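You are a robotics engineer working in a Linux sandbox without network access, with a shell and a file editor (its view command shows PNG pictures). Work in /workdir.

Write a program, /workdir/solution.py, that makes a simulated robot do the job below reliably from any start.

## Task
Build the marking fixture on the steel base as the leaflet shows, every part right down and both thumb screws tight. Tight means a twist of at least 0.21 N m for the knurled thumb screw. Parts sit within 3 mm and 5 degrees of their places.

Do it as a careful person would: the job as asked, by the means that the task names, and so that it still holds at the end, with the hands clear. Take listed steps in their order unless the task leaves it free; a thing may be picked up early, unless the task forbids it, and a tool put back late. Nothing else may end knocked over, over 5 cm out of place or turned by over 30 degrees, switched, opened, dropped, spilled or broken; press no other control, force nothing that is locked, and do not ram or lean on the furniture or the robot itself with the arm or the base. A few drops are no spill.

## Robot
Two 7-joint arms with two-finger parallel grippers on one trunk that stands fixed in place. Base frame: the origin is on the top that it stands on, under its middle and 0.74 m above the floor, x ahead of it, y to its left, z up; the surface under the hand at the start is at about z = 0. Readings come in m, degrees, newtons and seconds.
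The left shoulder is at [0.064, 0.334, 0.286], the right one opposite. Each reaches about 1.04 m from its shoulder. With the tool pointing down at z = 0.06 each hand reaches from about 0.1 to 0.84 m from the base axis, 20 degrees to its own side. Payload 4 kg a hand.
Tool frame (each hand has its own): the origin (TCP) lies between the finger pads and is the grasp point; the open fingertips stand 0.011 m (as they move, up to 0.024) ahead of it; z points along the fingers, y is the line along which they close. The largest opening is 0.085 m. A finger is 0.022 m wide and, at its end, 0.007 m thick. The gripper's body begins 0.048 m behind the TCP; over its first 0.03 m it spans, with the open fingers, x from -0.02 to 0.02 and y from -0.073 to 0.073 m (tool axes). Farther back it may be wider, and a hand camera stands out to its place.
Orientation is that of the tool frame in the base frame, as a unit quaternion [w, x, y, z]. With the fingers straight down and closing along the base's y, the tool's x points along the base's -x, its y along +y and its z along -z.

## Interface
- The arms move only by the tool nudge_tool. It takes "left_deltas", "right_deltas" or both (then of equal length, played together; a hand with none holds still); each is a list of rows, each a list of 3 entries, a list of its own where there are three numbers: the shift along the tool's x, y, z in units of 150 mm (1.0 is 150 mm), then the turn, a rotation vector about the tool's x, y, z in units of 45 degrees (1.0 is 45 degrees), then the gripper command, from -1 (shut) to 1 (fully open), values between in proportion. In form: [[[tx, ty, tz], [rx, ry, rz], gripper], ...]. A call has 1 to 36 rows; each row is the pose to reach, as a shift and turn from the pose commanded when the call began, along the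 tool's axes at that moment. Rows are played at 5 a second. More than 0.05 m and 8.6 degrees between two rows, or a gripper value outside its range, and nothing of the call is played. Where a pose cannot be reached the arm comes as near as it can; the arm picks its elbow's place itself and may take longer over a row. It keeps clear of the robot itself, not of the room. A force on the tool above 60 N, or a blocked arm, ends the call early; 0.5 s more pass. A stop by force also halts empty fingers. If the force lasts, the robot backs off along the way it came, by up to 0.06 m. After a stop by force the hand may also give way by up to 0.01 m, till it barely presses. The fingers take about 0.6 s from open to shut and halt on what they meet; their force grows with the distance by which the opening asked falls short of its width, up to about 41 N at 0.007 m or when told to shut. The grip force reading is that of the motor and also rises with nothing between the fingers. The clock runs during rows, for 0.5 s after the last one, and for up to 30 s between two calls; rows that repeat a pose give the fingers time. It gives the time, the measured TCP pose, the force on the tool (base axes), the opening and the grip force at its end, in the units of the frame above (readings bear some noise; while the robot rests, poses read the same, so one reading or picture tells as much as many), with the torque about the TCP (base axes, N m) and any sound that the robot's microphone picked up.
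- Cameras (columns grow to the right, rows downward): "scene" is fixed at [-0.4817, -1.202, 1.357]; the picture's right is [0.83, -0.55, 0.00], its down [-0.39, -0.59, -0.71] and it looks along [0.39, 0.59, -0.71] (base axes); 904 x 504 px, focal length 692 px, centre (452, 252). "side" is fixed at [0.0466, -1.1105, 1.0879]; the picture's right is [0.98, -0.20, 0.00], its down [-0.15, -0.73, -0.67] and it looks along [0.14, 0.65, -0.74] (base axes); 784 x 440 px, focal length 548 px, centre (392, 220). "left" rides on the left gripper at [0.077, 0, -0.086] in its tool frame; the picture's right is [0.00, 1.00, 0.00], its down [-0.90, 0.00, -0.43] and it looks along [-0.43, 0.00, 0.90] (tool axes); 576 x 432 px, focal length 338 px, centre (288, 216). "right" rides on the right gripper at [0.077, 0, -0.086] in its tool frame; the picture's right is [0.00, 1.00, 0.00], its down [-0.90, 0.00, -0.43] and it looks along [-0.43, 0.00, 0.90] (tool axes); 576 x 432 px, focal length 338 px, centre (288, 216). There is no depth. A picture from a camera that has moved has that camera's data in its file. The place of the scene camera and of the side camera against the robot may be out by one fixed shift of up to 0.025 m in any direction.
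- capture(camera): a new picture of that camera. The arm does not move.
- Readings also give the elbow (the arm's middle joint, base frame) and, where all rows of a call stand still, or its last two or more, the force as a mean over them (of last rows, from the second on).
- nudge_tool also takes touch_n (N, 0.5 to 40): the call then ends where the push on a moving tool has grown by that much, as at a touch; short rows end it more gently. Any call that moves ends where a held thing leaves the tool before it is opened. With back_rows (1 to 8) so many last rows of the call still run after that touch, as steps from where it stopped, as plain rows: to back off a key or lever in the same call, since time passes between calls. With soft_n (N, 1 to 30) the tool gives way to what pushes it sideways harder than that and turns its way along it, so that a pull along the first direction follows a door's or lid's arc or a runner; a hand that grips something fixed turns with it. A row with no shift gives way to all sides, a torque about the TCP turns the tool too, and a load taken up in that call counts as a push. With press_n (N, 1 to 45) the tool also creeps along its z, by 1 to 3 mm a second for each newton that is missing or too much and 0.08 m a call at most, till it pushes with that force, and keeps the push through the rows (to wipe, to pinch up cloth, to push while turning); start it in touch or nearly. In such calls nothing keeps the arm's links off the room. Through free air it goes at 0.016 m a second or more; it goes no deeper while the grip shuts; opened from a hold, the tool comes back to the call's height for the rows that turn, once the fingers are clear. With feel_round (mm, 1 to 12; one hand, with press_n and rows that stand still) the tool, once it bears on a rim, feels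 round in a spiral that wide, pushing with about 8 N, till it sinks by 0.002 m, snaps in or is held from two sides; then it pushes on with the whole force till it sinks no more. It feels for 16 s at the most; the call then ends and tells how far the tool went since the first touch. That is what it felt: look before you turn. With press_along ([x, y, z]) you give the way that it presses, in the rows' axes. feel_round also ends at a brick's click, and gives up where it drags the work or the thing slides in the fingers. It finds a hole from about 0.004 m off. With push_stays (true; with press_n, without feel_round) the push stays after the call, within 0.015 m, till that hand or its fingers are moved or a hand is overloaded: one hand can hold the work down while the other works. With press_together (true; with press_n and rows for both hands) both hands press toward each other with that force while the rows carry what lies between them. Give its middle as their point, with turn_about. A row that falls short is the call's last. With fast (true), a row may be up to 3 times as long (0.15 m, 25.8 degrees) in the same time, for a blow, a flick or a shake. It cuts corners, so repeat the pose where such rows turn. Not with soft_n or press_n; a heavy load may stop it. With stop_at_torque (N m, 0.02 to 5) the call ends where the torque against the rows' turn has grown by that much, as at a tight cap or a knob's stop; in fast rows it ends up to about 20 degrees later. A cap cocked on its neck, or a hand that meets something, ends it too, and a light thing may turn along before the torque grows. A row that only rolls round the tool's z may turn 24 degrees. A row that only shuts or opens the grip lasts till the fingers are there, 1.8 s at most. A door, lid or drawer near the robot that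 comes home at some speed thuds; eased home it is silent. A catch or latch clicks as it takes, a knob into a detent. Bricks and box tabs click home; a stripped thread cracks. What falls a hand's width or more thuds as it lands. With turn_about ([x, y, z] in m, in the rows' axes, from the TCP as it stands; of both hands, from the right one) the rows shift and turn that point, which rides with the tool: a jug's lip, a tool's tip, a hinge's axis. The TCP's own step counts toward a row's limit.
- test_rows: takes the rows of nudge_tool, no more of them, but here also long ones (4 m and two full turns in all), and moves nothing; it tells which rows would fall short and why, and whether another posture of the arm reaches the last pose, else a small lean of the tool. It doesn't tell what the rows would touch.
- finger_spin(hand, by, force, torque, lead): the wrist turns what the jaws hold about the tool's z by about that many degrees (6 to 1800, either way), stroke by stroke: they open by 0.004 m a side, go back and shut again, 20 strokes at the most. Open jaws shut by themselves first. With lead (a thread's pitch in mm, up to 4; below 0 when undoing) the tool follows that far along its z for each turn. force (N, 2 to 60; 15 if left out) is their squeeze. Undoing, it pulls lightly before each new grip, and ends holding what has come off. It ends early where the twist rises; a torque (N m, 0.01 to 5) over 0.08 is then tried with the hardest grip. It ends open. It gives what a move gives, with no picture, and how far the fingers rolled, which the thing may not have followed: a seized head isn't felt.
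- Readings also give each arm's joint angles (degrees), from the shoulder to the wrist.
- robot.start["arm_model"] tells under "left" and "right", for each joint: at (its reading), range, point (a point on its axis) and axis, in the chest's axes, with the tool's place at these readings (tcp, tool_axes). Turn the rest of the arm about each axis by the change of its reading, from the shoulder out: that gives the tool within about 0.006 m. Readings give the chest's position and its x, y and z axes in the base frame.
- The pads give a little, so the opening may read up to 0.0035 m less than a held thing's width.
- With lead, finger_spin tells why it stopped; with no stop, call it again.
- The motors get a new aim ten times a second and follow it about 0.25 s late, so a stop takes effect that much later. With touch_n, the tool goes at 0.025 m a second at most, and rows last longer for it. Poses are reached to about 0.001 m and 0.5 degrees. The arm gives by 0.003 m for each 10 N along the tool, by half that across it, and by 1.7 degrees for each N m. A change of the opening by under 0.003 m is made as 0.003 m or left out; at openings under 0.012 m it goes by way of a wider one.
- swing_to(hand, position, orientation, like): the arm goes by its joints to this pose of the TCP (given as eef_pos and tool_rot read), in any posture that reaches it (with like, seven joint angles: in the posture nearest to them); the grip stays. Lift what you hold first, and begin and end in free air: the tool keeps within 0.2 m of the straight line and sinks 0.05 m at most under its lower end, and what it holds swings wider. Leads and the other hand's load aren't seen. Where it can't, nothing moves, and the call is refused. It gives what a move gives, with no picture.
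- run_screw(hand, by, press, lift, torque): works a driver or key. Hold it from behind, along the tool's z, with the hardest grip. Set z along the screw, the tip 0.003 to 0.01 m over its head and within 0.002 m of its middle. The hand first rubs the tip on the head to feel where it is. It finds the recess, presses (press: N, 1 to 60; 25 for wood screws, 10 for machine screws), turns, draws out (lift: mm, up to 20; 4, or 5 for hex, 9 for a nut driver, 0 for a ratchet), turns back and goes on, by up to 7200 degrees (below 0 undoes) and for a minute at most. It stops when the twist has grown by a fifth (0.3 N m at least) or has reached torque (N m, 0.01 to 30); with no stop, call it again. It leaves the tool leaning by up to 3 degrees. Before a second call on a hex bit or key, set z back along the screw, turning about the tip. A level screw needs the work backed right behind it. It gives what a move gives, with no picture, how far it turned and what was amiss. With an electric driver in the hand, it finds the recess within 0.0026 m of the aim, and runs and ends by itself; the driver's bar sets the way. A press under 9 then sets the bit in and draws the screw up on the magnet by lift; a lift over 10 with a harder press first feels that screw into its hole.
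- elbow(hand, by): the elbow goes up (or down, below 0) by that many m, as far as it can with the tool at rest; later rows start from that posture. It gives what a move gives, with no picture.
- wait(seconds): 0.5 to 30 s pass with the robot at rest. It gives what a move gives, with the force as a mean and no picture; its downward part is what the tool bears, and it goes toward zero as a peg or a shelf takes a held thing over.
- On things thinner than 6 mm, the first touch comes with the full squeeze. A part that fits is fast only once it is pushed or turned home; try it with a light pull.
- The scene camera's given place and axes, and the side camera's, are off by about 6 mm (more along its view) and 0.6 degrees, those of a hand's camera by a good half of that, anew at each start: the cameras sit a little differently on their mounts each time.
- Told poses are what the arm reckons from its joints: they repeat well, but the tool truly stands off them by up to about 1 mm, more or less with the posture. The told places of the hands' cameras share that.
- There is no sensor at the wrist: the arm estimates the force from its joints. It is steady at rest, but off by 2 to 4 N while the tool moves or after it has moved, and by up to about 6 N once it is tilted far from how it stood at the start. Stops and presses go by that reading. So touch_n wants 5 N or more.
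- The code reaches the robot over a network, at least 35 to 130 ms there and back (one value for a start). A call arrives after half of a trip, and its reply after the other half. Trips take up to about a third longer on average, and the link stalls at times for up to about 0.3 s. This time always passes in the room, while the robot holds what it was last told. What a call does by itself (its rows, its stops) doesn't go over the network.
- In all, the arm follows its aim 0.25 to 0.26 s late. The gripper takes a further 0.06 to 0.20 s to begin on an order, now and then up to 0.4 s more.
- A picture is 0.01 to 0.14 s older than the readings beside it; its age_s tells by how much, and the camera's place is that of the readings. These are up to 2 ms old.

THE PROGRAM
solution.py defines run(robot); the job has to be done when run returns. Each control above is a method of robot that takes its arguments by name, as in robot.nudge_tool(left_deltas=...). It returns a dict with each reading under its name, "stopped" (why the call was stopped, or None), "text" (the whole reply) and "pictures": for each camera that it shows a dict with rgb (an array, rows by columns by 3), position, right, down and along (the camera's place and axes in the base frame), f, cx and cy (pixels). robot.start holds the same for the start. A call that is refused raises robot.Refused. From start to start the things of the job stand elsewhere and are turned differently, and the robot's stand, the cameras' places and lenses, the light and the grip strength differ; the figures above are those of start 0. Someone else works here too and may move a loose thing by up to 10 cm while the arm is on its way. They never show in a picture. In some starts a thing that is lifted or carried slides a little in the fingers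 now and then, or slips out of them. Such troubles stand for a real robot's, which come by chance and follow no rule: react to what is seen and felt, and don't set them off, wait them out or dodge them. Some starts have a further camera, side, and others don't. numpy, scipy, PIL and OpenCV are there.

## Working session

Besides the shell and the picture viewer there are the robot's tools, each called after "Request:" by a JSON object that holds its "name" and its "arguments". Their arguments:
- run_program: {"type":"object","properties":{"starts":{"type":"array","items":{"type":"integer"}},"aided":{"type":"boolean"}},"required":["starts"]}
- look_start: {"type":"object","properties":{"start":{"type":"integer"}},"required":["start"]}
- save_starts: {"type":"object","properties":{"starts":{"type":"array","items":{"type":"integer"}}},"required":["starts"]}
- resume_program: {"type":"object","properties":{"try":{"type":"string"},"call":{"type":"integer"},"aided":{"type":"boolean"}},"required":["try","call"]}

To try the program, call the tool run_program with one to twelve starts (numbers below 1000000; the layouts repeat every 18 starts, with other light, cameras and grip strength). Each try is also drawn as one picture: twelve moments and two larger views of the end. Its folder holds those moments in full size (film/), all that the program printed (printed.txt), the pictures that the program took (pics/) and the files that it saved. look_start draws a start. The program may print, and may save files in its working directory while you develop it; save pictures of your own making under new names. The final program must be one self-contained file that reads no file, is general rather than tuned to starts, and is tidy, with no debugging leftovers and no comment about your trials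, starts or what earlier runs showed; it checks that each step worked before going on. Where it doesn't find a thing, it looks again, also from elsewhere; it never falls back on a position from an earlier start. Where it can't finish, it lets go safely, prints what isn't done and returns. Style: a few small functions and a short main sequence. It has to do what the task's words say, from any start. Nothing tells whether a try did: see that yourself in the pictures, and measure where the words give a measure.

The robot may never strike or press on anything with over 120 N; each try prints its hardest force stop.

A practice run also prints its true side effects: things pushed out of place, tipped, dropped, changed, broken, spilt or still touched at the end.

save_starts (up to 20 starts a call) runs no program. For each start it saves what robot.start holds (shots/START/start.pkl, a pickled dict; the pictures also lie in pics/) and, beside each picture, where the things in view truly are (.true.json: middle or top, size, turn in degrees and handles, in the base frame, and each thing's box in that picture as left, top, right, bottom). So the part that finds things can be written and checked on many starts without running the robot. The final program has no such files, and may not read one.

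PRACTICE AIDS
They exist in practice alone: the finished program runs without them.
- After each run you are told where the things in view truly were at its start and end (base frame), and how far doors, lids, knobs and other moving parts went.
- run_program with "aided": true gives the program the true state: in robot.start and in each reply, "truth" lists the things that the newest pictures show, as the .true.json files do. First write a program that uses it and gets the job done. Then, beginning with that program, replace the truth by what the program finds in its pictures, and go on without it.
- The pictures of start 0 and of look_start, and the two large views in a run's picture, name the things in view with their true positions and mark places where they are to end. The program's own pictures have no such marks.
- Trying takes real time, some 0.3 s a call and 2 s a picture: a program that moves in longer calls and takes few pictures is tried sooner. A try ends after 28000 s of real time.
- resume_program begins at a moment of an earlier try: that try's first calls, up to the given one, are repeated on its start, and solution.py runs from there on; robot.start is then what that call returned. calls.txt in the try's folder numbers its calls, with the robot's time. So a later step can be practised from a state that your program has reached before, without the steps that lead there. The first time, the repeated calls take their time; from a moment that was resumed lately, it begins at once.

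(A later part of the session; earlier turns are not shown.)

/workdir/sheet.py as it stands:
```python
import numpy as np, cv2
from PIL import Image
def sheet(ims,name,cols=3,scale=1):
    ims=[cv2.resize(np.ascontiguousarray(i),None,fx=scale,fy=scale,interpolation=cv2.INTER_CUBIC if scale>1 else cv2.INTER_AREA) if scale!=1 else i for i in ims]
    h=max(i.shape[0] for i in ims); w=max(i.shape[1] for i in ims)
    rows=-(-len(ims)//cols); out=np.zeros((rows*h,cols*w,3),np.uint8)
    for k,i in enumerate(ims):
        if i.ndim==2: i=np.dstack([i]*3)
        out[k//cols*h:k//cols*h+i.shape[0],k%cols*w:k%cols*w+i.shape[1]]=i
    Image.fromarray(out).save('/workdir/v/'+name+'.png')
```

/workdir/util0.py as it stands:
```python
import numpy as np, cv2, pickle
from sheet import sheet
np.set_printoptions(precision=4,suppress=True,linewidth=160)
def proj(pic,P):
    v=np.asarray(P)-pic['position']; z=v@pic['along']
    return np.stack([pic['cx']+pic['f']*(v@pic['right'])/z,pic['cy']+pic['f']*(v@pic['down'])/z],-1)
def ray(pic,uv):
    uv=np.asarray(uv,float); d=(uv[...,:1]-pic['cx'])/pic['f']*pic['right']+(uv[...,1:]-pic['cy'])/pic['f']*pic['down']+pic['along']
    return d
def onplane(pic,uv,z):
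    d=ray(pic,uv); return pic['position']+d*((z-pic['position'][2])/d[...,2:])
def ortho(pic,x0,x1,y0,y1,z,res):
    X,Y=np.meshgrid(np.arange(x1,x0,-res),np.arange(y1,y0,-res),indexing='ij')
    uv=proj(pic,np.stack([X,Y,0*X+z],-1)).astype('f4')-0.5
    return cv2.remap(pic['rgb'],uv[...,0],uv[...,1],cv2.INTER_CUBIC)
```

View /workdir/v/a.png

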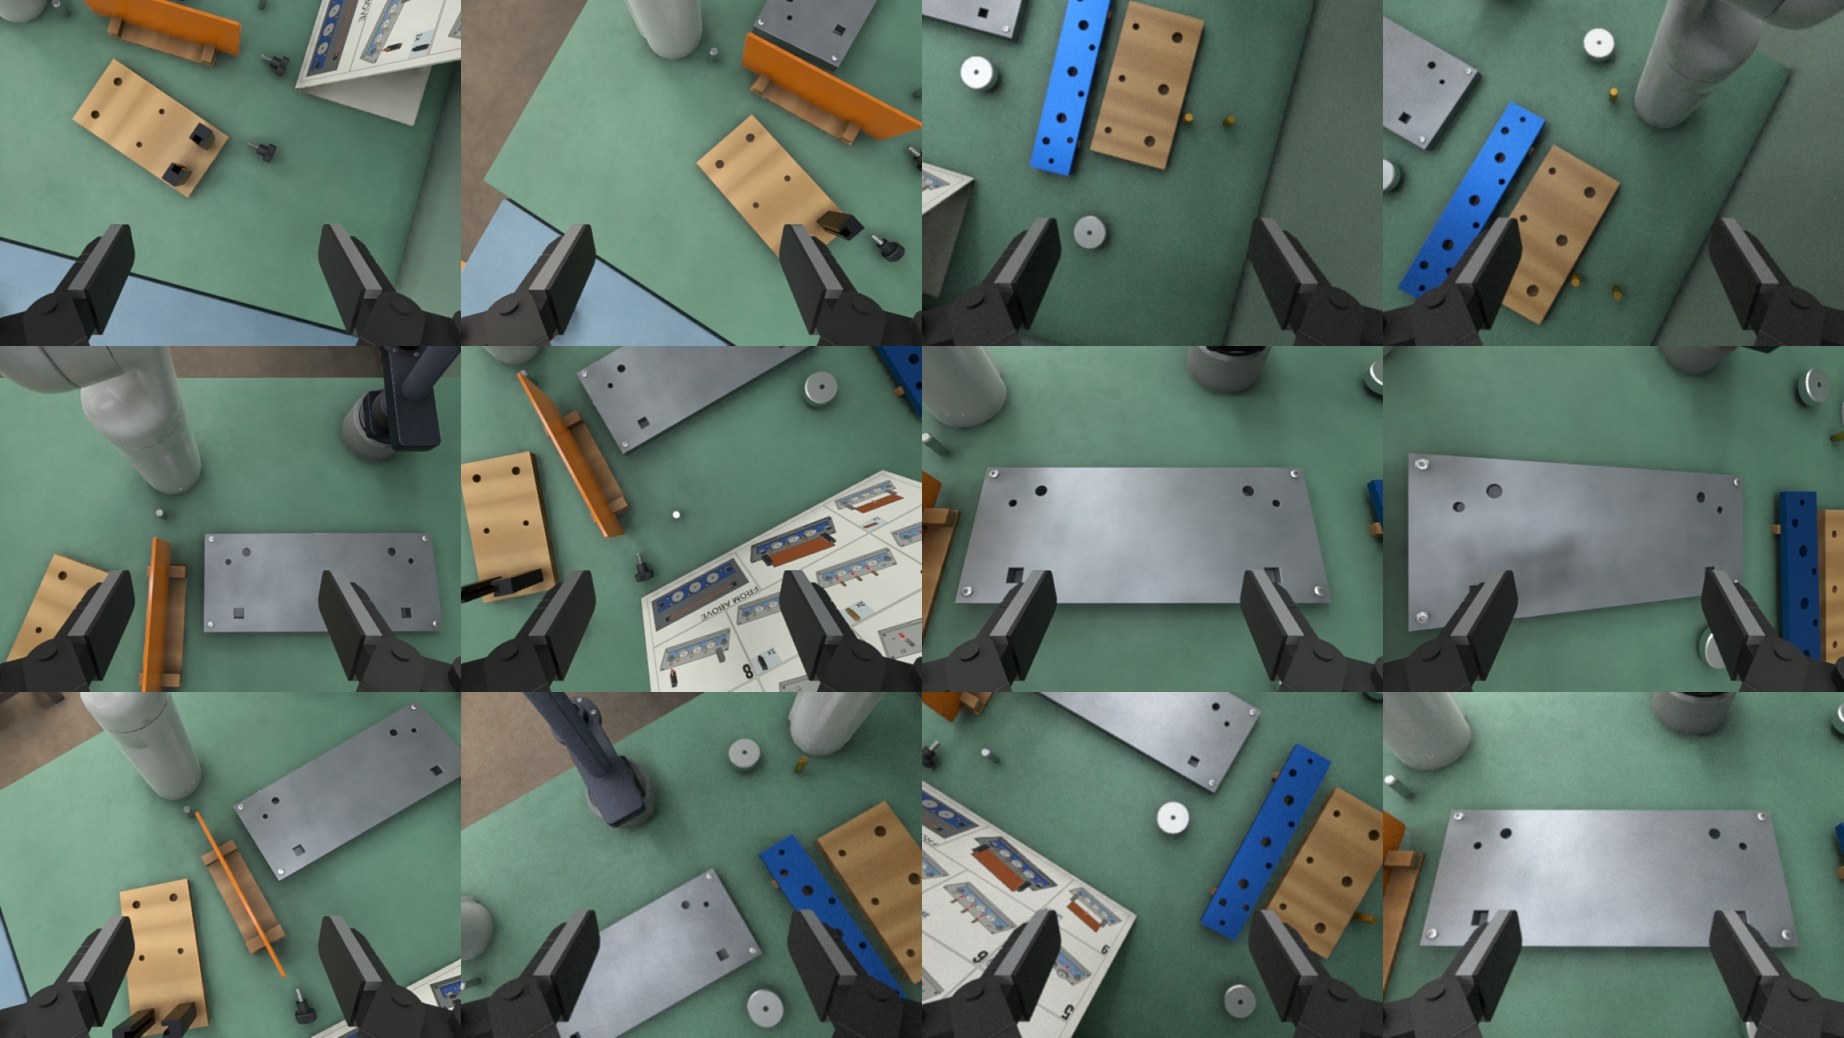

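```bash
cd /workdir; cat > col1.py <<'E'
from util0 import *
import collections
S=collections.defaultdict(list); W=[]
for s in range(18):
    d=pickle.load(open(f'data/survey{s}.pkl','rb'))
    for v in d['views']:
        pic=v['pic']; im=cv2.GaussianBlur(pic['rgb'].astype('f4'),(0,0),0.8); L=np.log(im+4)
        F=np.dstack([L[...,0]-L[...,1],L[...,2]-L[...,1],L[...,1]])
        g=(F[...,0]<-0.12)&(F[...,1]<-0.05)&(im[...,1]>50); ref=np.median(F[g],0); W.append([s,v['side']=='left',*ref,g.mean()])
        F=F-ref
        for t in d['truth']:
            P=np.array(t['centre']); n=t['name']
            if 'rest' in n or 'leaflet' in n: continue
            if n in('round spigot',): P=P+[0.012,0,0.011]
            if n=='blue nest plate': P=P+[0.035,0,0.005]
            if 'block' in n: P=P+[0.04,0,0.008]
            if 'post' in n or 'shield' in n: P=P+[0,0,0.03]
            Ps=[(n,P)]
            if n in('dowel pin','brass stop pin') and t['tilt']==0: Ps=[(n+' top',P+[0,0,t['size'][2]/2]),(n+' side',P-[0,0,0.004])]
            for n,P in Ps:
                u=proj(pic,P).astype(int)
                if 5<u[0]<570 and 5<u[1]<265 and (P-pic['position'])@pic['along']>0: S[n].append(F[u[1],u[0]])
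        for n,P in(('base',np.array([0.29,0,0.018])),):
            u=proj(pic,P).astype(int)
            if s not in(0,7,11,15,16) and 5<u[0]<570 and 5<u[1]<265: S[n].append(F[u[1],u[0]])
        t=[t for t in d['truth'] if 'leaflet' in t['name']]
        if t:
            u=proj(pic,np.array(t[0]['centre'])+[-0.085,0,-0.12]).astype(int)
            if 5<u[0]<570 and 5<u[1]<265: S['leaf'].append(F[u[1],u[0]])
        S['table'].append(F[g][::500])
S['table']=np.vstack(S['table'])
W=np.array(W); print('ref',np.percentile(W[:,2:],[0,5,50,95,100],axis=0).T)
print('within cam std',np.mean([W[(W[:,0]==s)&(W[:,1]==k),2:5].std(0) for s in range(18) for k in(0,1)],0))
for n,a in S.items():
    a=np.array(a); print(f'{n:22s}',len(a),*[np.percentile(a[:,i],[3,15,50,85,97]).round(2) for i in range(3)])
E
python3 col1.py
```

```text
ref [[-0.3671 -0.3328 -0.265  -0.2197 -0.1956]
 [-0.242  -0.2206 -0.1609 -0.0959 -0.0843]
 [ 4.5169  4.6571  4.9066  5.1476  5.2805]
 [ 0.3671  0.4405  0.5201  0.6853  0.7352]]
within cam std [0.0088 0.0052 0.0979]
dowel pin top          106 [0.07 0.19 0.24 0.26 0.28] [0.03 0.1  0.15 0.17 0.19] [-0.2  -0.04  0.23  0.52  0.6 ]
dowel pin side         117 [-0.05 -0.03  0.02  0.21  0.27] [-0.02 -0.    0.02  0.11  0.16] [-0.61 -0.52 -0.41 -0.01  0.57]
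grooved post           48 [0.23 0.24 0.26 0.48 0.53] [-0.25 -0.06  0.23  0.25  0.27] [-2.5  -1.97 -0.91 -0.76 -0.7 ]
orange beam shield     62 [0.59 0.72 0.82 0.87 0.89] [-1.27 -1.13 -0.91 -0.58 -0.33] [-0.54 -0.49 -0.4  -0.13  0.05]
knurled thumb screw    70 [0.1  0.17 0.25 0.27 0.32] [-0.04  0.08  0.16  0.19  0.2 ] [-1.48 -1.19 -0.76 -0.49 -0.27]
screw block            34 [0.44 0.46 0.47 0.49 0.5 ] [-0.21 -0.19 -0.16 -0.14 -0.13] [0.05 0.09 0.14 0.19 0.22]
table                  67494 [-0.06 -0.03  0.    0.04  0.1 ] [-0.03 -0.02  0.    0.02  0.04] [-0.44 -0.18  0.    0.13  0.28]
blue nest plate        58 [-0.74 -0.71 -0.6  -0.36 -0.17] [0.36 0.51 0.75 0.77 0.79] [-0.94 -0.82 -0.14  0.43  0.52]
round spigot           123 [0.14 0.19 0.24 0.26 0.28] [0.08 0.1  0.13 0.16 0.19] [-0.17  0.04  0.29  0.69  0.86]
brass stop pin top     136 [0.09 0.25 0.43 0.49 0.51] [-0.8  -0.74 -0.58 -0.13  0.08] [-0.47 -0.26  0.02  0.56  0.7 ]
brass stop pin side    144 [0.08 0.18 0.23 0.39 0.5 ] [-1.01 -0.94 -0.82 -0.43  0.02] [-0.85 -0.64 -0.48 -0.08  0.66]
spigot block           35 [0.45 0.46 0.47 0.51 0.52] [-0.27 -0.23 -0.18 -0.13 -0.11] [-0.    0.05  0.22  0.33  0.37]
brass stop pin         6 [0.42 0.43 0.47 0.49 0.51] [-0.89 -0.85 -0.63 -0.59 -0.57] [-0.59 -0.51 -0.32  0.37  0.42]
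leaf                   28 [0.03 0.23 0.25 0.28 0.29] [0.08 0.1  0.12 0.2  0.52] [-0.66 -0.5  -0.22  0.32  0.4 ]
base                   88 [0.23 0.23 0.24 0.26 0.27] [0.13 0.16 0.17 0.18 0.19] [-0.18 -0.08  0.14  0.42  0.52]
```

```bash
cd /workdir && ls && cat src/a_geometry.py
```

```text
body.py
col1.py
data
dev_list.py
kin0.py
lib0.py
meas1.py
pics
runs
sheet.py
shots
solution.py
src
start0
util0.py
v
"""Builds the marking fixture on the steel base, in the order of the leaflet.

The hand cameras find every thing by matching its known shape. Each part is taken with a grip that
leaves the hand room both where it lies and where it goes, felt into its place, and checked there.
Lengths are in metres (shapes in millimetres), angles in degrees, poses are 4 x 4 matrices.
"""
import itertools
from dataclasses import dataclass, field

import cv2
import numpy as np
from scipy.optimize import least_squares
from scipy.spatial.transform import Rotation

MM = 0.001
UP = np.array([0.0, 0.0, 1.0])


class Trouble(Exception):
    """A step did not work."""


# ---------------------------------------------------------------- poses and solids

def pose(place=(0, 0, 0), rotvec=(0, 0, 0)):
    frame = np.eye(4)
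    frame[:3, :3] = Rotation.from_rotvec(rotvec, degrees=True).as_matrix()
    frame[:3, 3] = place
    return frame


def shift(x=0.0, y=0.0, z=0.0):
    return pose((x, y, z))


def turn(x=0.0, y=0.0, z=0.0):
    return pose(rotvec=(x, y, z))


def rotvec(frame):
    return Rotation.from_matrix(frame[..., :3, :3]).as_rotvec(degrees=True)


def apply(frame, points):
    return points @ np.swapaxes(frame[..., :3, :3], -1, -2) + frame[..., None, :3, 3]


def inverse(frame):
    return np.linalg.inv(frame)


def length(vectors):
    return np.linalg.norm(vectors, axis=-1)


def unit(vectors):
    return vectors / (length(vectors)[..., None] + 1e-12)


def tilt(frame):
    return np.degrees(np.arccos(np.clip(frame[2, 2], -1, 1)))


@dataclass
class Solid:
    """A union of boxes and cylinders: their frames, their half sizes and which of them are round."""
    frames: np.ndarray = field(default_factory=lambda: np.zeros((0, 4, 4)))
    halves: np.ndarray = field(default_factory=lambda: np.zeros((0, 3)))
    round: np.ndarray = field(default_factory=lambda: np.zeros(0, bool))

    def __add__(self, other):
        return Solid(*(np.concatenate(pair) for pair in zip(vars(self).values(), vars(other).values())))

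    def at(self, frame):
        return Solid(frame @ self.frames, self.halves, self.round)

    def distance(self, points):
        """How far each point lies outside the solid (below 0: inside)."""
        nearest = np.full(points.shape[:-1], np.inf)
        for frame, half, is_round in zip(self.frames, self.halves, self.round):
            x, y, z = np.moveaxis(abs((points - frame[:3, 3]) @ frame[:3, :3]), -1, 0)
            over = np.array([np.hypot(x, y) - half[0], z - half[2]] if is_round else
                            [x - half[0], y - half[1], z - half[2]])
            outside = np.sqrt((np.maximum(over, 0) ** 2).sum(0))
            nearest = np.minimum(nearest, outside + np.minimum(over.max(0), 0))
        return nearest

    def hides(self, eye, points, grow=-0.3 * MM):
        """Whether the solid stands between the eye and each point."""
        back, half = inverse(self.frames), self.halves[:, None] + grow
        start = apply(back, eye[None])
        way = apply(back, points) - start + 1e-12
        near, far = (-np.sign(way) * half - start) / way, (np.sign(way) * half - start) / way
        a, b = (way[..., :2] ** 2).sum(-1), (way * start)[..., :2].sum(-1)
        square = b * b - a * ((start[..., :2] ** 2).sum(-1) - half[..., 0] ** 2)
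        root = np.sign(square) * np.sqrt(abs(square))
        near[self.round, :, :2] = ((-b - root) / a)[self.round, :, None]
        far[self.round, :, :2] = ((-b + root) / a)[self.round, :, None]
        return (np.maximum(near.max(-1), 0) < np.minimum(far.min(-1), 1)).any(0)


def box(x, y, z, is_round=False):
    """A box between these (low, high) limits, in millimetres."""
    low, high = np.array([x, y, z], float).T * MM
    return Solid(pose((low + high) / 2)[None], (high - low)[None] / 2, np.array([is_round]))


def rod(radius, low, high, x=0, y=0):
    """An upright cylinder, in millimetres."""
    return box((x - radius, x + radius), (y - radius, y + radius), (low, high), True)


def union(solids):
    return sum(solids, Solid())
```

```bash
cd /workdir && cat src/b_arm.py && cat src/x_survey.py && cat util0.py sheet.py dev_list.py
```

```text
# ---------------------------------------------------------------- the robot

OPEN = 0.085
DOWN = turn(y=180)
CAMERA = pose((0.077, 0, -0.0865), (-20.0, -20.0, 88.37))
MAST = (rod(57, 0, 50) + rod(40, 50, 85) + box((-120, 78), (-31, 31), (82, 108))
        + rod(20, 0, 800).at(pose((0, 0, 0.09), (0, -16, 0))))
ARM_FEET = union(rod(47, 0, 300, 60, y) + box((-5, 60), (y - 30, y + 30), (0, 130)) for y in (330, -330))


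def fingertip(opening):
    """How far the fingertips stand ahead of the TCP at this opening."""
    return np.sqrt(0.0572 ** 2 - (opening / 2 - 0.005) ** 2) - 0.033


def hand_balls(opening):
    """The hand as balls in the tool frame: rows of x, y, z and radius."""
    side, tip = opening / 2 / MM, fingertip(opening) / MM
    finger = [(x, side + y, tip - z, 0) for x in (-11, -5.5, 0, 5.5, 11)
              for y, z in ((0, 0), (3.5, 0), (7, 0), (0, 7), (13, 7), (0, 14), (13, 14), (0, 22), (14, 22))]
    knuckle, joint = np.array([0, 58, -62 - 0.3 * side, 12]), np.array([0, side + 21, tip - 47, 12])
    links = [*np.linspace(joint, knuckle, 4), (0, side + 8, tip - 32, 7), (0, side + 7, tip - 47, 11),
             (0, side / 2 + 10, tip - 65, 12), (0, 12, -62, 13), (0, 32, -80, 13)]
    finger += [np.add(ball, (x, 0, 0, 0)) for ball in links for x in (-7, 7)]
    half = finger + [(62, 28, -160, 22), (-42, 6, -100, 17), (-42, 6, -115, 17)]
    body = [(82, 0, -102, 22), (55, 0, -118, 12), (62, 0, -160, 22)] + [(0, 0, -z, 41) for z in range(125, 260, 25)]
    return np.vstack([half, np.multiply(half, (1, -1, 1, 1)), body]) * MM


def clearance(balls, frames, solid):
    """The least gap between the solid and these balls, for each frame that they are put in."""
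    return (solid.distance(apply(frames, balls[:, :3])) - balls[:, 3]).min(-1)


class Arm:
    """One arm: its kinematics, its readings and its commands."""

    def __init__(self, robot, side):
        model, chest = robot.start["arm_model"][side], np.array(robot.start["chest position"])
        self.robot, self.side, self.opening = robot, side, OPEN
        self.known_angles, self.limits = np.array(model["at"]), np.array(model["range"])
        self.pivots, self.axes = np.array(model["point"]) + chest, unit(np.array(model["axis"]))
        self.known_tool = pose(model["tcp"] + chest, rotvec(np.array(model["tool_axes"]).T))
        self.mount_error = np.zeros(6)
        self.read(robot.start)

    def read(self, reply):
        w, *xyz = reply[self.side + "_tool_rot"]
        self.tool = pose(reply[self.side + "_eef_pos"], Rotation.from_quat([*xyz, w]).as_rotvec(degrees=True))
        self.angles = np.array(reply[self.side + "_joint angles"])
        self.force = np.array(reply[self.side + "_contact_force"])
        self.width = reply[self.side + "_width"]
        return reply

    def chain(self, angles):
        """For rows of joint angles: the tool's poses, and each joint's place and axis."""
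        frames, pivots, axes = np.tile(np.eye(4), (len(angles), 1, 1)), [], []
        for pivot, axis, change in zip(self.pivots, self.axes, (angles - self.known_angles).T):
            pivots.append(frames[:, :3, :3] @ pivot + frames[:, :3, 3])
            axes.append(frames[:, :3, :3] @ axis)
            step = np.tile(np.eye(4), (len(angles), 1, 1))
            step[:, :3, :3] = Rotation.from_rotvec(change[:, None] * axis, degrees=True).as_matrix()
            step[:, :3, 3] = pivot - step[:, :3, :3] @ pivot
            frames = frames @ step
        return frames @ self.known_tool, np.stack(pivots, 1), np.stack(axes, 1)

    def solve(self, goals, angles, rounds=25):
        """Joint angles near the given ones that reach the goals, and whether they do within the limits."""
        for _ in range(rounds):
            tools, pivots, axes = self.chain(angles)
            miss = np.hstack([goals[:, :3, 3] - tools[:, :3, 3], 0.3 * np.radians(rotvec(goals @ inverse(tools)))])
            slope = np.concatenate([np.cross(axes, tools[:, None, :3, 3] - pivots), 0.3 * axes], 2)
            normal = slope.swapaxes(1, 2) @ slope + 1e-4 * np.eye(6)
            step = np.degrees(slope @ np.linalg.solve(normal, miss[..., None]))[..., 0]
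            angles = angles + step / np.maximum(1, abs(step).max(1, keepdims=True) / 25)
        return angles, length(miss) < MM

    def slack(self, angles):
        return np.minimum(angles - self.limits[:, 0], self.limits[:, 1] - angles).min(-1)

    def postures(self, goals):
        """Several postures for each goal: which goal each is for, and its joint angles."""
        upright = self.chain(np.zeros((1, 7)))[2][0, :, 2]
        wrists = (goals @ shift(z=-0.31))[:, :3, 3] - self.pivots[0]
        seeds = [((heading - swivel) * upright[0], 25, swivel * upright[2], 100, 0, 55, 0)
                 for heading in np.degrees(np.arctan2(wrists[:, 1], wrists[:, 0])) for swivel in (-70, -35, 0, 35, 70)]
        which = np.repeat(np.arange(len(goals)), 5)
        angles, reached = self.solve(goals[which], np.array(seeds))
        angles = (angles + 180) % 360 - 180
        good = reached & (self.slack(angles) > 4)
        return which[good], angles[good]

    def links(self, angles):
        """The upper arm and forearm as balls (middles, radii) for rows of joint angles, and the tool's poses."""
        tools, pivots, _ = self.chain(angles)
        runs = [np.linspace(pivots[:, a], pivots[:, b], n, axis=1) for a, b, n in ((1, 3, 8), (3, 5, 7), (5, 6, 4))]
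        return np.concatenate(runs, 1), np.repeat([0.06, 0.05, 0.045], [8, 7, 4]), tools

    def solid(self):
        """The arm as it stands, as something to keep clear of."""
        middles, radii, _ = self.links(self.angles[None])
        hand = box((-60, 102), (-78, 78), (-180, 25)).at(self.tool)
        return hand + union(rod(r, -r, r).at(pose(middle)) for middle, r in zip(middles[0], radii / MM))

    def gaps(self, angles, room, balls):
        """For rows of joint angles: the gap of the links and that of the hand, to the room and to the arm itself."""
        middles, radii, tools = self.links(angles)
        hand = apply(tools, balls[:, :3])
        links = (room.distance(middles) - radii).min(1)
        wrist = (ARM_FEET.distance(middles[:, 9:]) - radii[9:]).min(1)
        own = (length(hand[:, ::3, None] - middles[:, None, :8]) - radii[:8] - balls[::3, None, 3]).min((1, 2))
        return np.minimum.reduce([links, wrist, own]), ((room + ARM_FEET).distance(hand) - balls[:, 3]).min(1)

    def play(self, goals, **options):
        """Plays these tool poses as rows."""
        steps = inverse(self.tool) @ np.array(goals)
        grip = float(np.clip(2 * self.opening / OPEN - 1, -1, 1))
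        rows = [[(step[:3, 3] / 0.15).tolist(), (rotvec(step) / 45).tolist(), grip] for step in steps]
        return self.read(self.robot.nudge_tool(**{self.side + "_deltas": rows}, **options))

    def line(self, goal, stride=0.03, **options):
        """Moves the tool straight to the goal."""
        step = inverse(self.tool) @ goal
        count = int(min(36, 1 + max(length(step[:3, 3]) / stride, length(rotvec(step)) / 7)))
        shares = np.arange(1, count + 1) / count
        return self.play([self.tool @ pose(step[:3, 3] * s, rotvec(step) * s) for s in shares], **options)

    def grip(self, opening):
        self.opening = opening
        self.play([self.tool] * 3)

    def swing(self, angles):
        """Goes by the joints to this posture."""
        goal = self.chain(angles[None])[0][0]
        *xyz, w = Rotation.from_matrix(goal[:3, :3]).as_quat().tolist()
        try:
            reply = self.read(self.robot.swing_to(hand=self.side, position=goal[:3, 3].tolist(),
                                                  orientation=[w, *xyz], like=angles.tolist()))
        except self.robot.Refused as refusal:
            raise Trouble(f"the {self.side} arm cannot go there: {refusal}")
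        if reply["stopped"]:
            raise Trouble(reply["stopped"])


def route(arm, goal, room, balls):
    """Postures that take the arm to the goal posture with room to spare, or None."""
    def is_clear(start, end):
        count = 2 + int(abs(end - start).max() / 3)
        gaps = np.minimum(*arm.gaps(np.linspace(start, end, count), room, balls))
        return gaps.min() > wanted

    ends = np.minimum(*arm.gaps(np.array([arm.angles, goal]), room, balls))
    wanted = min(0.02, ends.min() - 3 * MM)
    if is_clear(arm.angles, goal):
        return [goal]
    chance = np.random.default_rng(0)
    spread = np.linspace(0.2, 1.5, 150)[:, None] * (25, 15, 25, 15, 25, 20, 30)
    stops = (arm.angles + goal) / 2 + (0, -8, 0, -8, 0, 8, 0) + spread * chance.normal(size=spread.shape)
    stops = stops[(arm.slack(stops) > 4) & (np.minimum(*arm.gaps(stops, room, balls)) > 0.03)]
    for stop in sorted(stops, key=lambda stop: length(stop - arm.angles) + length(stop - goal)):
        if is_clear(arm.angles, stop) and is_clear(stop, goal):
            return [stop, goal]
    return None


def travel(arm, goals, room, balls):
    """Takes the arm to the handiest one of these tool poses."""
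    which, angles = arm.postures(np.array(goals))
    if len(which):
        gaps = np.minimum(*arm.gaps(angles, room, balls))
        costs = length(angles - arm.angles) + 2 * abs(angles[:, 2]) + 4000 * np.maximum(0.05 - gaps, 0)
        for index in [i for i in np.argsort(costs) if gaps[i] > 0.012][:6]:
            path = route(arm, angles[index], room, balls)
            if path:
                for posture in path:
                    arm.swing(posture)
                return
    raise Trouble(f"the {arm.side} arm finds no clear way")


def aims(eye, target):
    """Tool poses that put the hand's camera at the eye, looking at the target."""
    along = unit(np.subtract(target, eye))
    lean = unit(np.cross(-UP, along)) * np.degrees(np.arccos(-along[2]))
    return [pose(eye, lean) @ DOWN @ turn(z=roll) @ inverse(CAMERA) for roll in range(0, 360, 15)]


import pickle,time
def walls(x,y):
    return box((-900,900),(-1500,1500),(-200,0))+box((x,x+200),(-1500,1500),(0,1500))+box((-900,900),(y,y+200),(0,1500))
BASES={0:(192,-155),1:(277,50),2:(277,-50),3:(277,0),4:(277,-50),5:(277,0),6:(277,-50),7:(277,-150),8:(277,50),9:(277,-50),10:(277,-50),11:(227,-100),12:(277,-50),13:(277,100),14:(277,50),15:(227,100),16:(227,0),17:(277,50)}
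def run(robot):
    arms={s:Arm(robot,s) for s in('left','right')}
    pl=[t for t in robot.start['truth'] if 'shield' in t['name']][0]['centre']
    lay=[k for k,c in {0:(0.272,-0.391),1:(0.291,-0.186),2:(0.359,-0.288),3:(0.283,-0.234),4:(0.416,-0.274),5:(0.362,-0.216),6:(0.382,-0.279),7:(0.303,-0.384),8:(0.369,-0.181),9:(0.293,-0.281),10:(0.382,-0.267),11:(0.301,-0.333),12:(0.265,-0.286),13:(0.355,-0.134),14:(0.339,-0.193),15:(0.338,-0.14),16:(0.267,-0.226),17:(0.341,-0.182)}.items() if abs(c[0]-pl[0])+abs(c[1]-pl[1])<0.003][0]
    bx,by=BASES[lay]
    room0=walls(bx+490,by+590)+MAST+box((480,800),(by-330,by+330),(0,130))+box((560,800),(by-330,by+330),(0,270))+box((100,600),(-700,700),(0,100))
    out=[]; truth={}
    balls=hand_balls(OPEN)
    def look(arm,eye,target):
        other=arms['left' if arm.side=='right' else 'right']
        t=time.time(); ts=arm.robot_time if hasattr(arm,'robot_time') else 0; q0=arm.angles
        try: travel(arm,aims(eye,target),room0+other.solid(),balls)
        except Trouble as e: print('TROUBLE',eye,e); return
        t1=time.time()
        rep=arm.read(robot.wait(seconds=0.5))
        r=robot.capture(camera=arm.side); pic=r['pictures'][arm.side]
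        for th in r['truth']: truth[th['name'],tuple(th['centre'])]=th
        out.append(dict(side=arm.side,tool=arm.tool,angles=arm.angles,pic=pic,other=other.angles,width=arm.width))

    bx,by=bx*MM,by*MM
    for side,s in(('right',-1),('left',1)):
        arm=arms[side]
        for x,y,tx in((0.45,0.42,0.45),(0.25,0.42,0.2)): look(arm,(x,by+s*y,0.42),(tx,by+s*y,0))
    for side,s in(('right',-1),('left',1)):
        arm=arms[side]
        for x,y,tx in((0.22,0.14,0.15),(0.45,0.14,0.45)): look(arm,(x,by+s*y,0.42),(tx,by+s*y,0))
        for dx,dy in((0.1,0.0),(0.0,s*0.1)): look(arm,(bx+dx,by+dy,0.27),(bx,by,0))
        look(arm,(0.35,s*0.33,0.42),(0.25,s*0.33,0))
    pickle.dump(dict(views=out,truth=list(truth.values()),start=robot.start,layout=lay),open('survey.pkl','wb'))
import numpy as np, cv2, pickle
from sheet import sheet
np.set_printoptions(precision=4,suppress=True,linewidth=160)
def proj(pic,P):
    v=np.asarray(P)-pic['position']; z=v@pic['along']
    return np.stack([pic['cx']+pic['f']*(v@pic['right'])/z,pic['cy']+pic['f']*(v@pic['down'])/z],-1)
def ray(pic,uv):
    uv=np.asarray(uv,float); d=(uv[...,:1]-pic['cx'])/pic['f']*pic['right']+(uv[...,1:]-pic['cy'])/pic['f']*pic['down']+pic['along']
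    return d
def onplane(pic,uv,z):
    d=ray(pic,uv); return pic['position']+d*((z-pic['position'][2])/d[...,2:])
def ortho(pic,x0,x1,y0,y1,z,res):
    X,Y=np.meshgrid(np.arange(x1,x0,-res),np.arange(y1,y0,-res),indexing='ij')
    uv=proj(pic,np.stack([X,Y,0*X+z],-1)).astype('f4')-0.5
    return cv2.remap(pic['rgb'],uv[...,0],uv[...,1],cv2.INTER_CUBIC)
import numpy as np, cv2
from PIL import Image
def sheet(ims,name,cols=3,scale=1):
    ims=[cv2.resize(np.ascontiguousarray(i),None,fx=scale,fy=scale,interpolation=cv2.INTER_CUBIC if scale>1 else cv2.INTER_AREA) if scale!=1 else i for i in ims]
    h=max(i.shape[0] for i in ims); w=max(i.shape[1] for i in ims)
    rows=-(-len(ims)//cols); out=np.zeros((rows*h,cols*w,3),np.uint8)
    for k,i in enumerate(ims):
        if i.ndim==2: i=np.dstack([i]*3)
        out[k//cols*h:k//cols*h+i.shape[0],k%cols*w:k%cols*w+i.shape[1]]=i
    Image.fromarray(out).save('/workdir/v/'+name+'.png')
import json,glob,pickle,sys
for s in map(int,sys.argv[1:]):
    T={}
    for f in sorted(glob.glob(f'shots/{s}/pics/*.true.json')):
        for t in json.load(open(f))['things']:
            T[(t['name'],tuple(t['centre']))]=t
    d=pickle.load(open(f'shots/{s}/start.pkl','rb'))
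    print('== start',s,list(d['pictures']),d['left_eef_pos'],d['right_eef_pos'],d['chest position'], d['pictures']['left']['f'])
    for k in sorted(T):
        t=T[k]; print('  ',t['name'],t['centre'],t['size'],t['yaw'],t['tilt'],t['foot_top_z'],{a:b for a,b in t.items() if a not in('name','centre','size','yaw','tilt','foot_top_z','box')} or '')
```

View /workdir/start0/pics/000_scene.png

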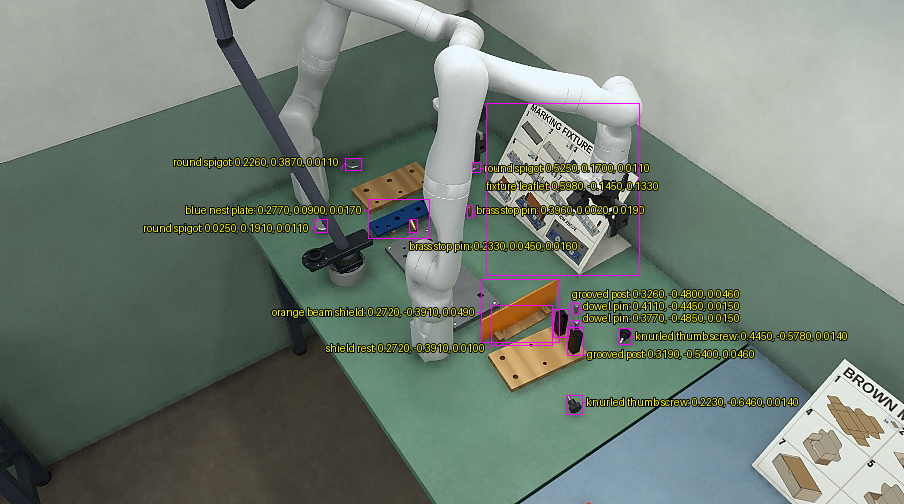

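```bash
cd /workdir && cat > show_survey.py <<'EOF'
import sys,pickle
from sheet import sheet
L=int(sys.argv[1]); d=pickle.load(open(f'data/survey{L}.pkl','rb'))
idx=list(map(int,sys.argv[2:])) or range(len(d['views']))
sheet([d['views'][i]['pic']['rgb'] for i in idx],'survey',cols=4 if len(idx)>6 else 2,scale=0.75 if len(idx)>6 else 1.4)
for t in sorted(d['truth'],key=lambda t:t['name']): print(t['name'],t['centre'],t['size'],t['yaw'],t['tilt'])
EOF
python show_survey.py 5; cat meas1.py | head -80
```

```text
blue nest plate [0.382, 0.222, 0.017] [0.3, 0.058, 0.01] -1.0 0
brass stop pin [0.445, 0.127, 0.019] [0.013, 0.013, 0.038] 104.0 0
brass stop pin [0.338, 0.287, 0.019] [0.013, 0.013, 0.038] -79.0 0
brass stop pin [0.481, 0.13, 0.019] [0.013, 0.013, 0.038] 69.0 0
dowel pin [0.536, -0.257, 0.015] [0.012, 0.012, 0.03] 16.0 0
dowel pin [0.151, -0.286, 0.015] [0.012, 0.012, 0.03] -106.0 0
fixture leaflet [0.654, -0.019, 0.133] [0.42, 0.193, 0.265] -91.0 0
grooved post [0.457, -0.33, 0.046] [0.024, 0.02, 0.085] -90.0 0
grooved post [0.457, -0.39, 0.046] [0.024, 0.02, 0.085] 90.0 0
knurled thumb screw [0.598, -0.343, 0.014] [0.028, 0.028, 0.04] 64.0 90
knurled thumb screw [0.337, -0.503, 0.014] [0.028, 0.028, 0.04] 91.0 90
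orange beam shield [0.362, -0.216, 0.049] [0.004, 0.232, 0.085] -72.0 0
plate rest [0.382, 0.222, 0.006] [0.066, 0.212, 0.012] -91.0 0
round spigot [0.12, 0.225, 0.011] [0.048, 0.048, 0.022] 28.0 0
round spigot [0.577, 0.298, 0.011] [0.048, 0.048, 0.022] -90.0 0
round spigot [0.173, 0.359, 0.011] [0.048, 0.048, 0.022] 139.0 0
screw block [0.377, -0.36, 0.008] [0.11, 0.21, 0.016] -90.0 0
shield rest [0.362, -0.216, 0.01] [0.056, 0.17, 0.019] -72.0 0
spigot block [0.377, 0.377, 0.008] [0.115, 0.23, 0.016] -90.0 0
from util0 import *
from scipy.spatial.transform import Rotation as Rot
from scipy.optimize import least_squares
import sys
o=pickle.load(open('runs/006_start0/shots.pkl','rb'))
MOUNT=Rot.from_rotvec([-20,-20,88.37],degrees=True).as_matrix()
class V:
    def __init__(s,x,usecam):
        pic=x[5]; s.img=cv2.GaussianBlur(pic['rgb'].astype('f4'),(0,0),0.6); s.f=pic['f']
        s.R=np.array([pic['right'],pic['down'],pic['along']]).T; s.p=pic['position']
        if not usecam: s.p=x[2]+s.R@MOUNT.T@[0.077,0,-0.0865]
    def proj(s,P,c):
        v=((P-s.p)@s.R-c[:3]/1000)@Rot.from_rotvec(c[3:6],degrees=True).as_matrix()
        u=v[:,:2]/v[:,2:]; u=u*(1+c[6]*(u*u).sum(1,keepdims=True))*(1+c[7])
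        return u*s.f+[287.5,215.5]
def circ(x,y,r,n=20):
    a=np.arange(n)*2*np.pi/n; return np.c_[x+r*np.cos(a),y+r*np.sin(a)],np.c_[-np.sin(a),np.cos(a)]
def rect(x,y,a,b,n):
    t=np.linspace(-.75,.75,n);o=np.ones(n)
    P=np.vstack([np.c_[a*t,b*o],np.c_[a*t,-b*o],np.c_[a*o,b*t],np.c_[-a*o,b*t]])+[x,y]
    return P,np.repeat([[1,0],[1,0],[0,1],[0,1]],n,0)
def base(g):
    parts=[rect(0,0,g[0],170,14)]
    for s in(1,-1): parts+=[circ(g[1],s*g[2],g[3]),circ(g[4],s*g[5],g[6]),rect(g[7],s*g[8],g[9],g[9],5)]
    return np.vstack([p[0] for p in parts]),np.vstack([p[1] for p in parts])
def plate(g):
    parts=[rect(0,0,g[0],150,14)]
    for s in(1,-1): parts+=[circ(0,s*g[1],g[2]),circ(g[3],s*g[4],g[5])]
    for k in(1,0,-1): parts+=[circ(0,k*g[6],g[7]),circ(g[8],k*g[6]+g[9],g[10])]
    return np.vstack([p[0] for p in parts]),np.vstack([p[1] for p in parts])
def world(m,x):
    P,T=m(x[12:]); R=Rot.from_euler('z',x[11],degrees=True).as_matrix()
    return (np.c_[P,0*P[:,0]]@R.T+x[8:11])/1000,np.c_[T,0*P[:,0]]@R.T
def run(m,views,x,prior):
    x=np.array(x,float); x0=x.copy()
    for reach in (8,6,4,3,2,2,2):
        P,T=world(m,x); obs=[]
        for v in views:
            uv=v.proj(P,x); t=v.proj(P+1e-4*T,x)-uv; t/=np.linalg.norm(t,axis=1)[:,None]; n=t[:,::-1]*[-1,1]
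            s=np.arange(-reach-1,reach+1.01,.25); G=(uv[:,None]+s[:,None]*n[:,None]).astype('f4')
            pr=cv2.remap(v.img,G[...,0],G[...,1],cv2.INTER_CUBIC); g=np.linalg.norm(pr[:,4:]-pr[:,:-4],axis=2); k=g.argmax(1)
            ok=(g.max(1)>6)&(uv>10).all(1)&(uv<[566,422]).all(1)
            obs.append((uv+s[2:-2][k,None]*n,n,ok))
        def res(x):
            P,_=world(m,x); return np.r_[np.concatenate([((v.proj(P,x)-e)*n).sum(1)[ok] for v,(e,n,ok) in zip(views,obs)]),(x-x0)/prior]
        r=least_squares(res,x,loss='cauchy',f_scale=reach/5); x=r.x
    print('cam',x[:8],'\npose',x[8:12],'\ngeom',x[12:].round(2),'med',np.median(abs(r.fun)))
    P,_=world(m,x); print([np.median(abs(((v.proj(P,x)-e)*n).sum(1)[ok])).round(2) for v,(e,n,ok) in zip(views,obs)])
for usecam in (1,0):
  for dist in (1e-6,1):
    run(base,[V(x,usecam) for x in o[:7]],[0]*8+[190,-155,16,0, 70,-28,135,4.2,-42,108,6.2,45,120,7.3],np.r_[[10]*6,dist,dist,[100]*14])
run(plate,[V(x,1) for x in o[15:18]],[0]*8+[277,90,22,90, 29,135,4.2,-14,108,6.2,70,8,20,-29,5],np.r_[[10]*6,1e-6,1e-6,[100]*15])
```

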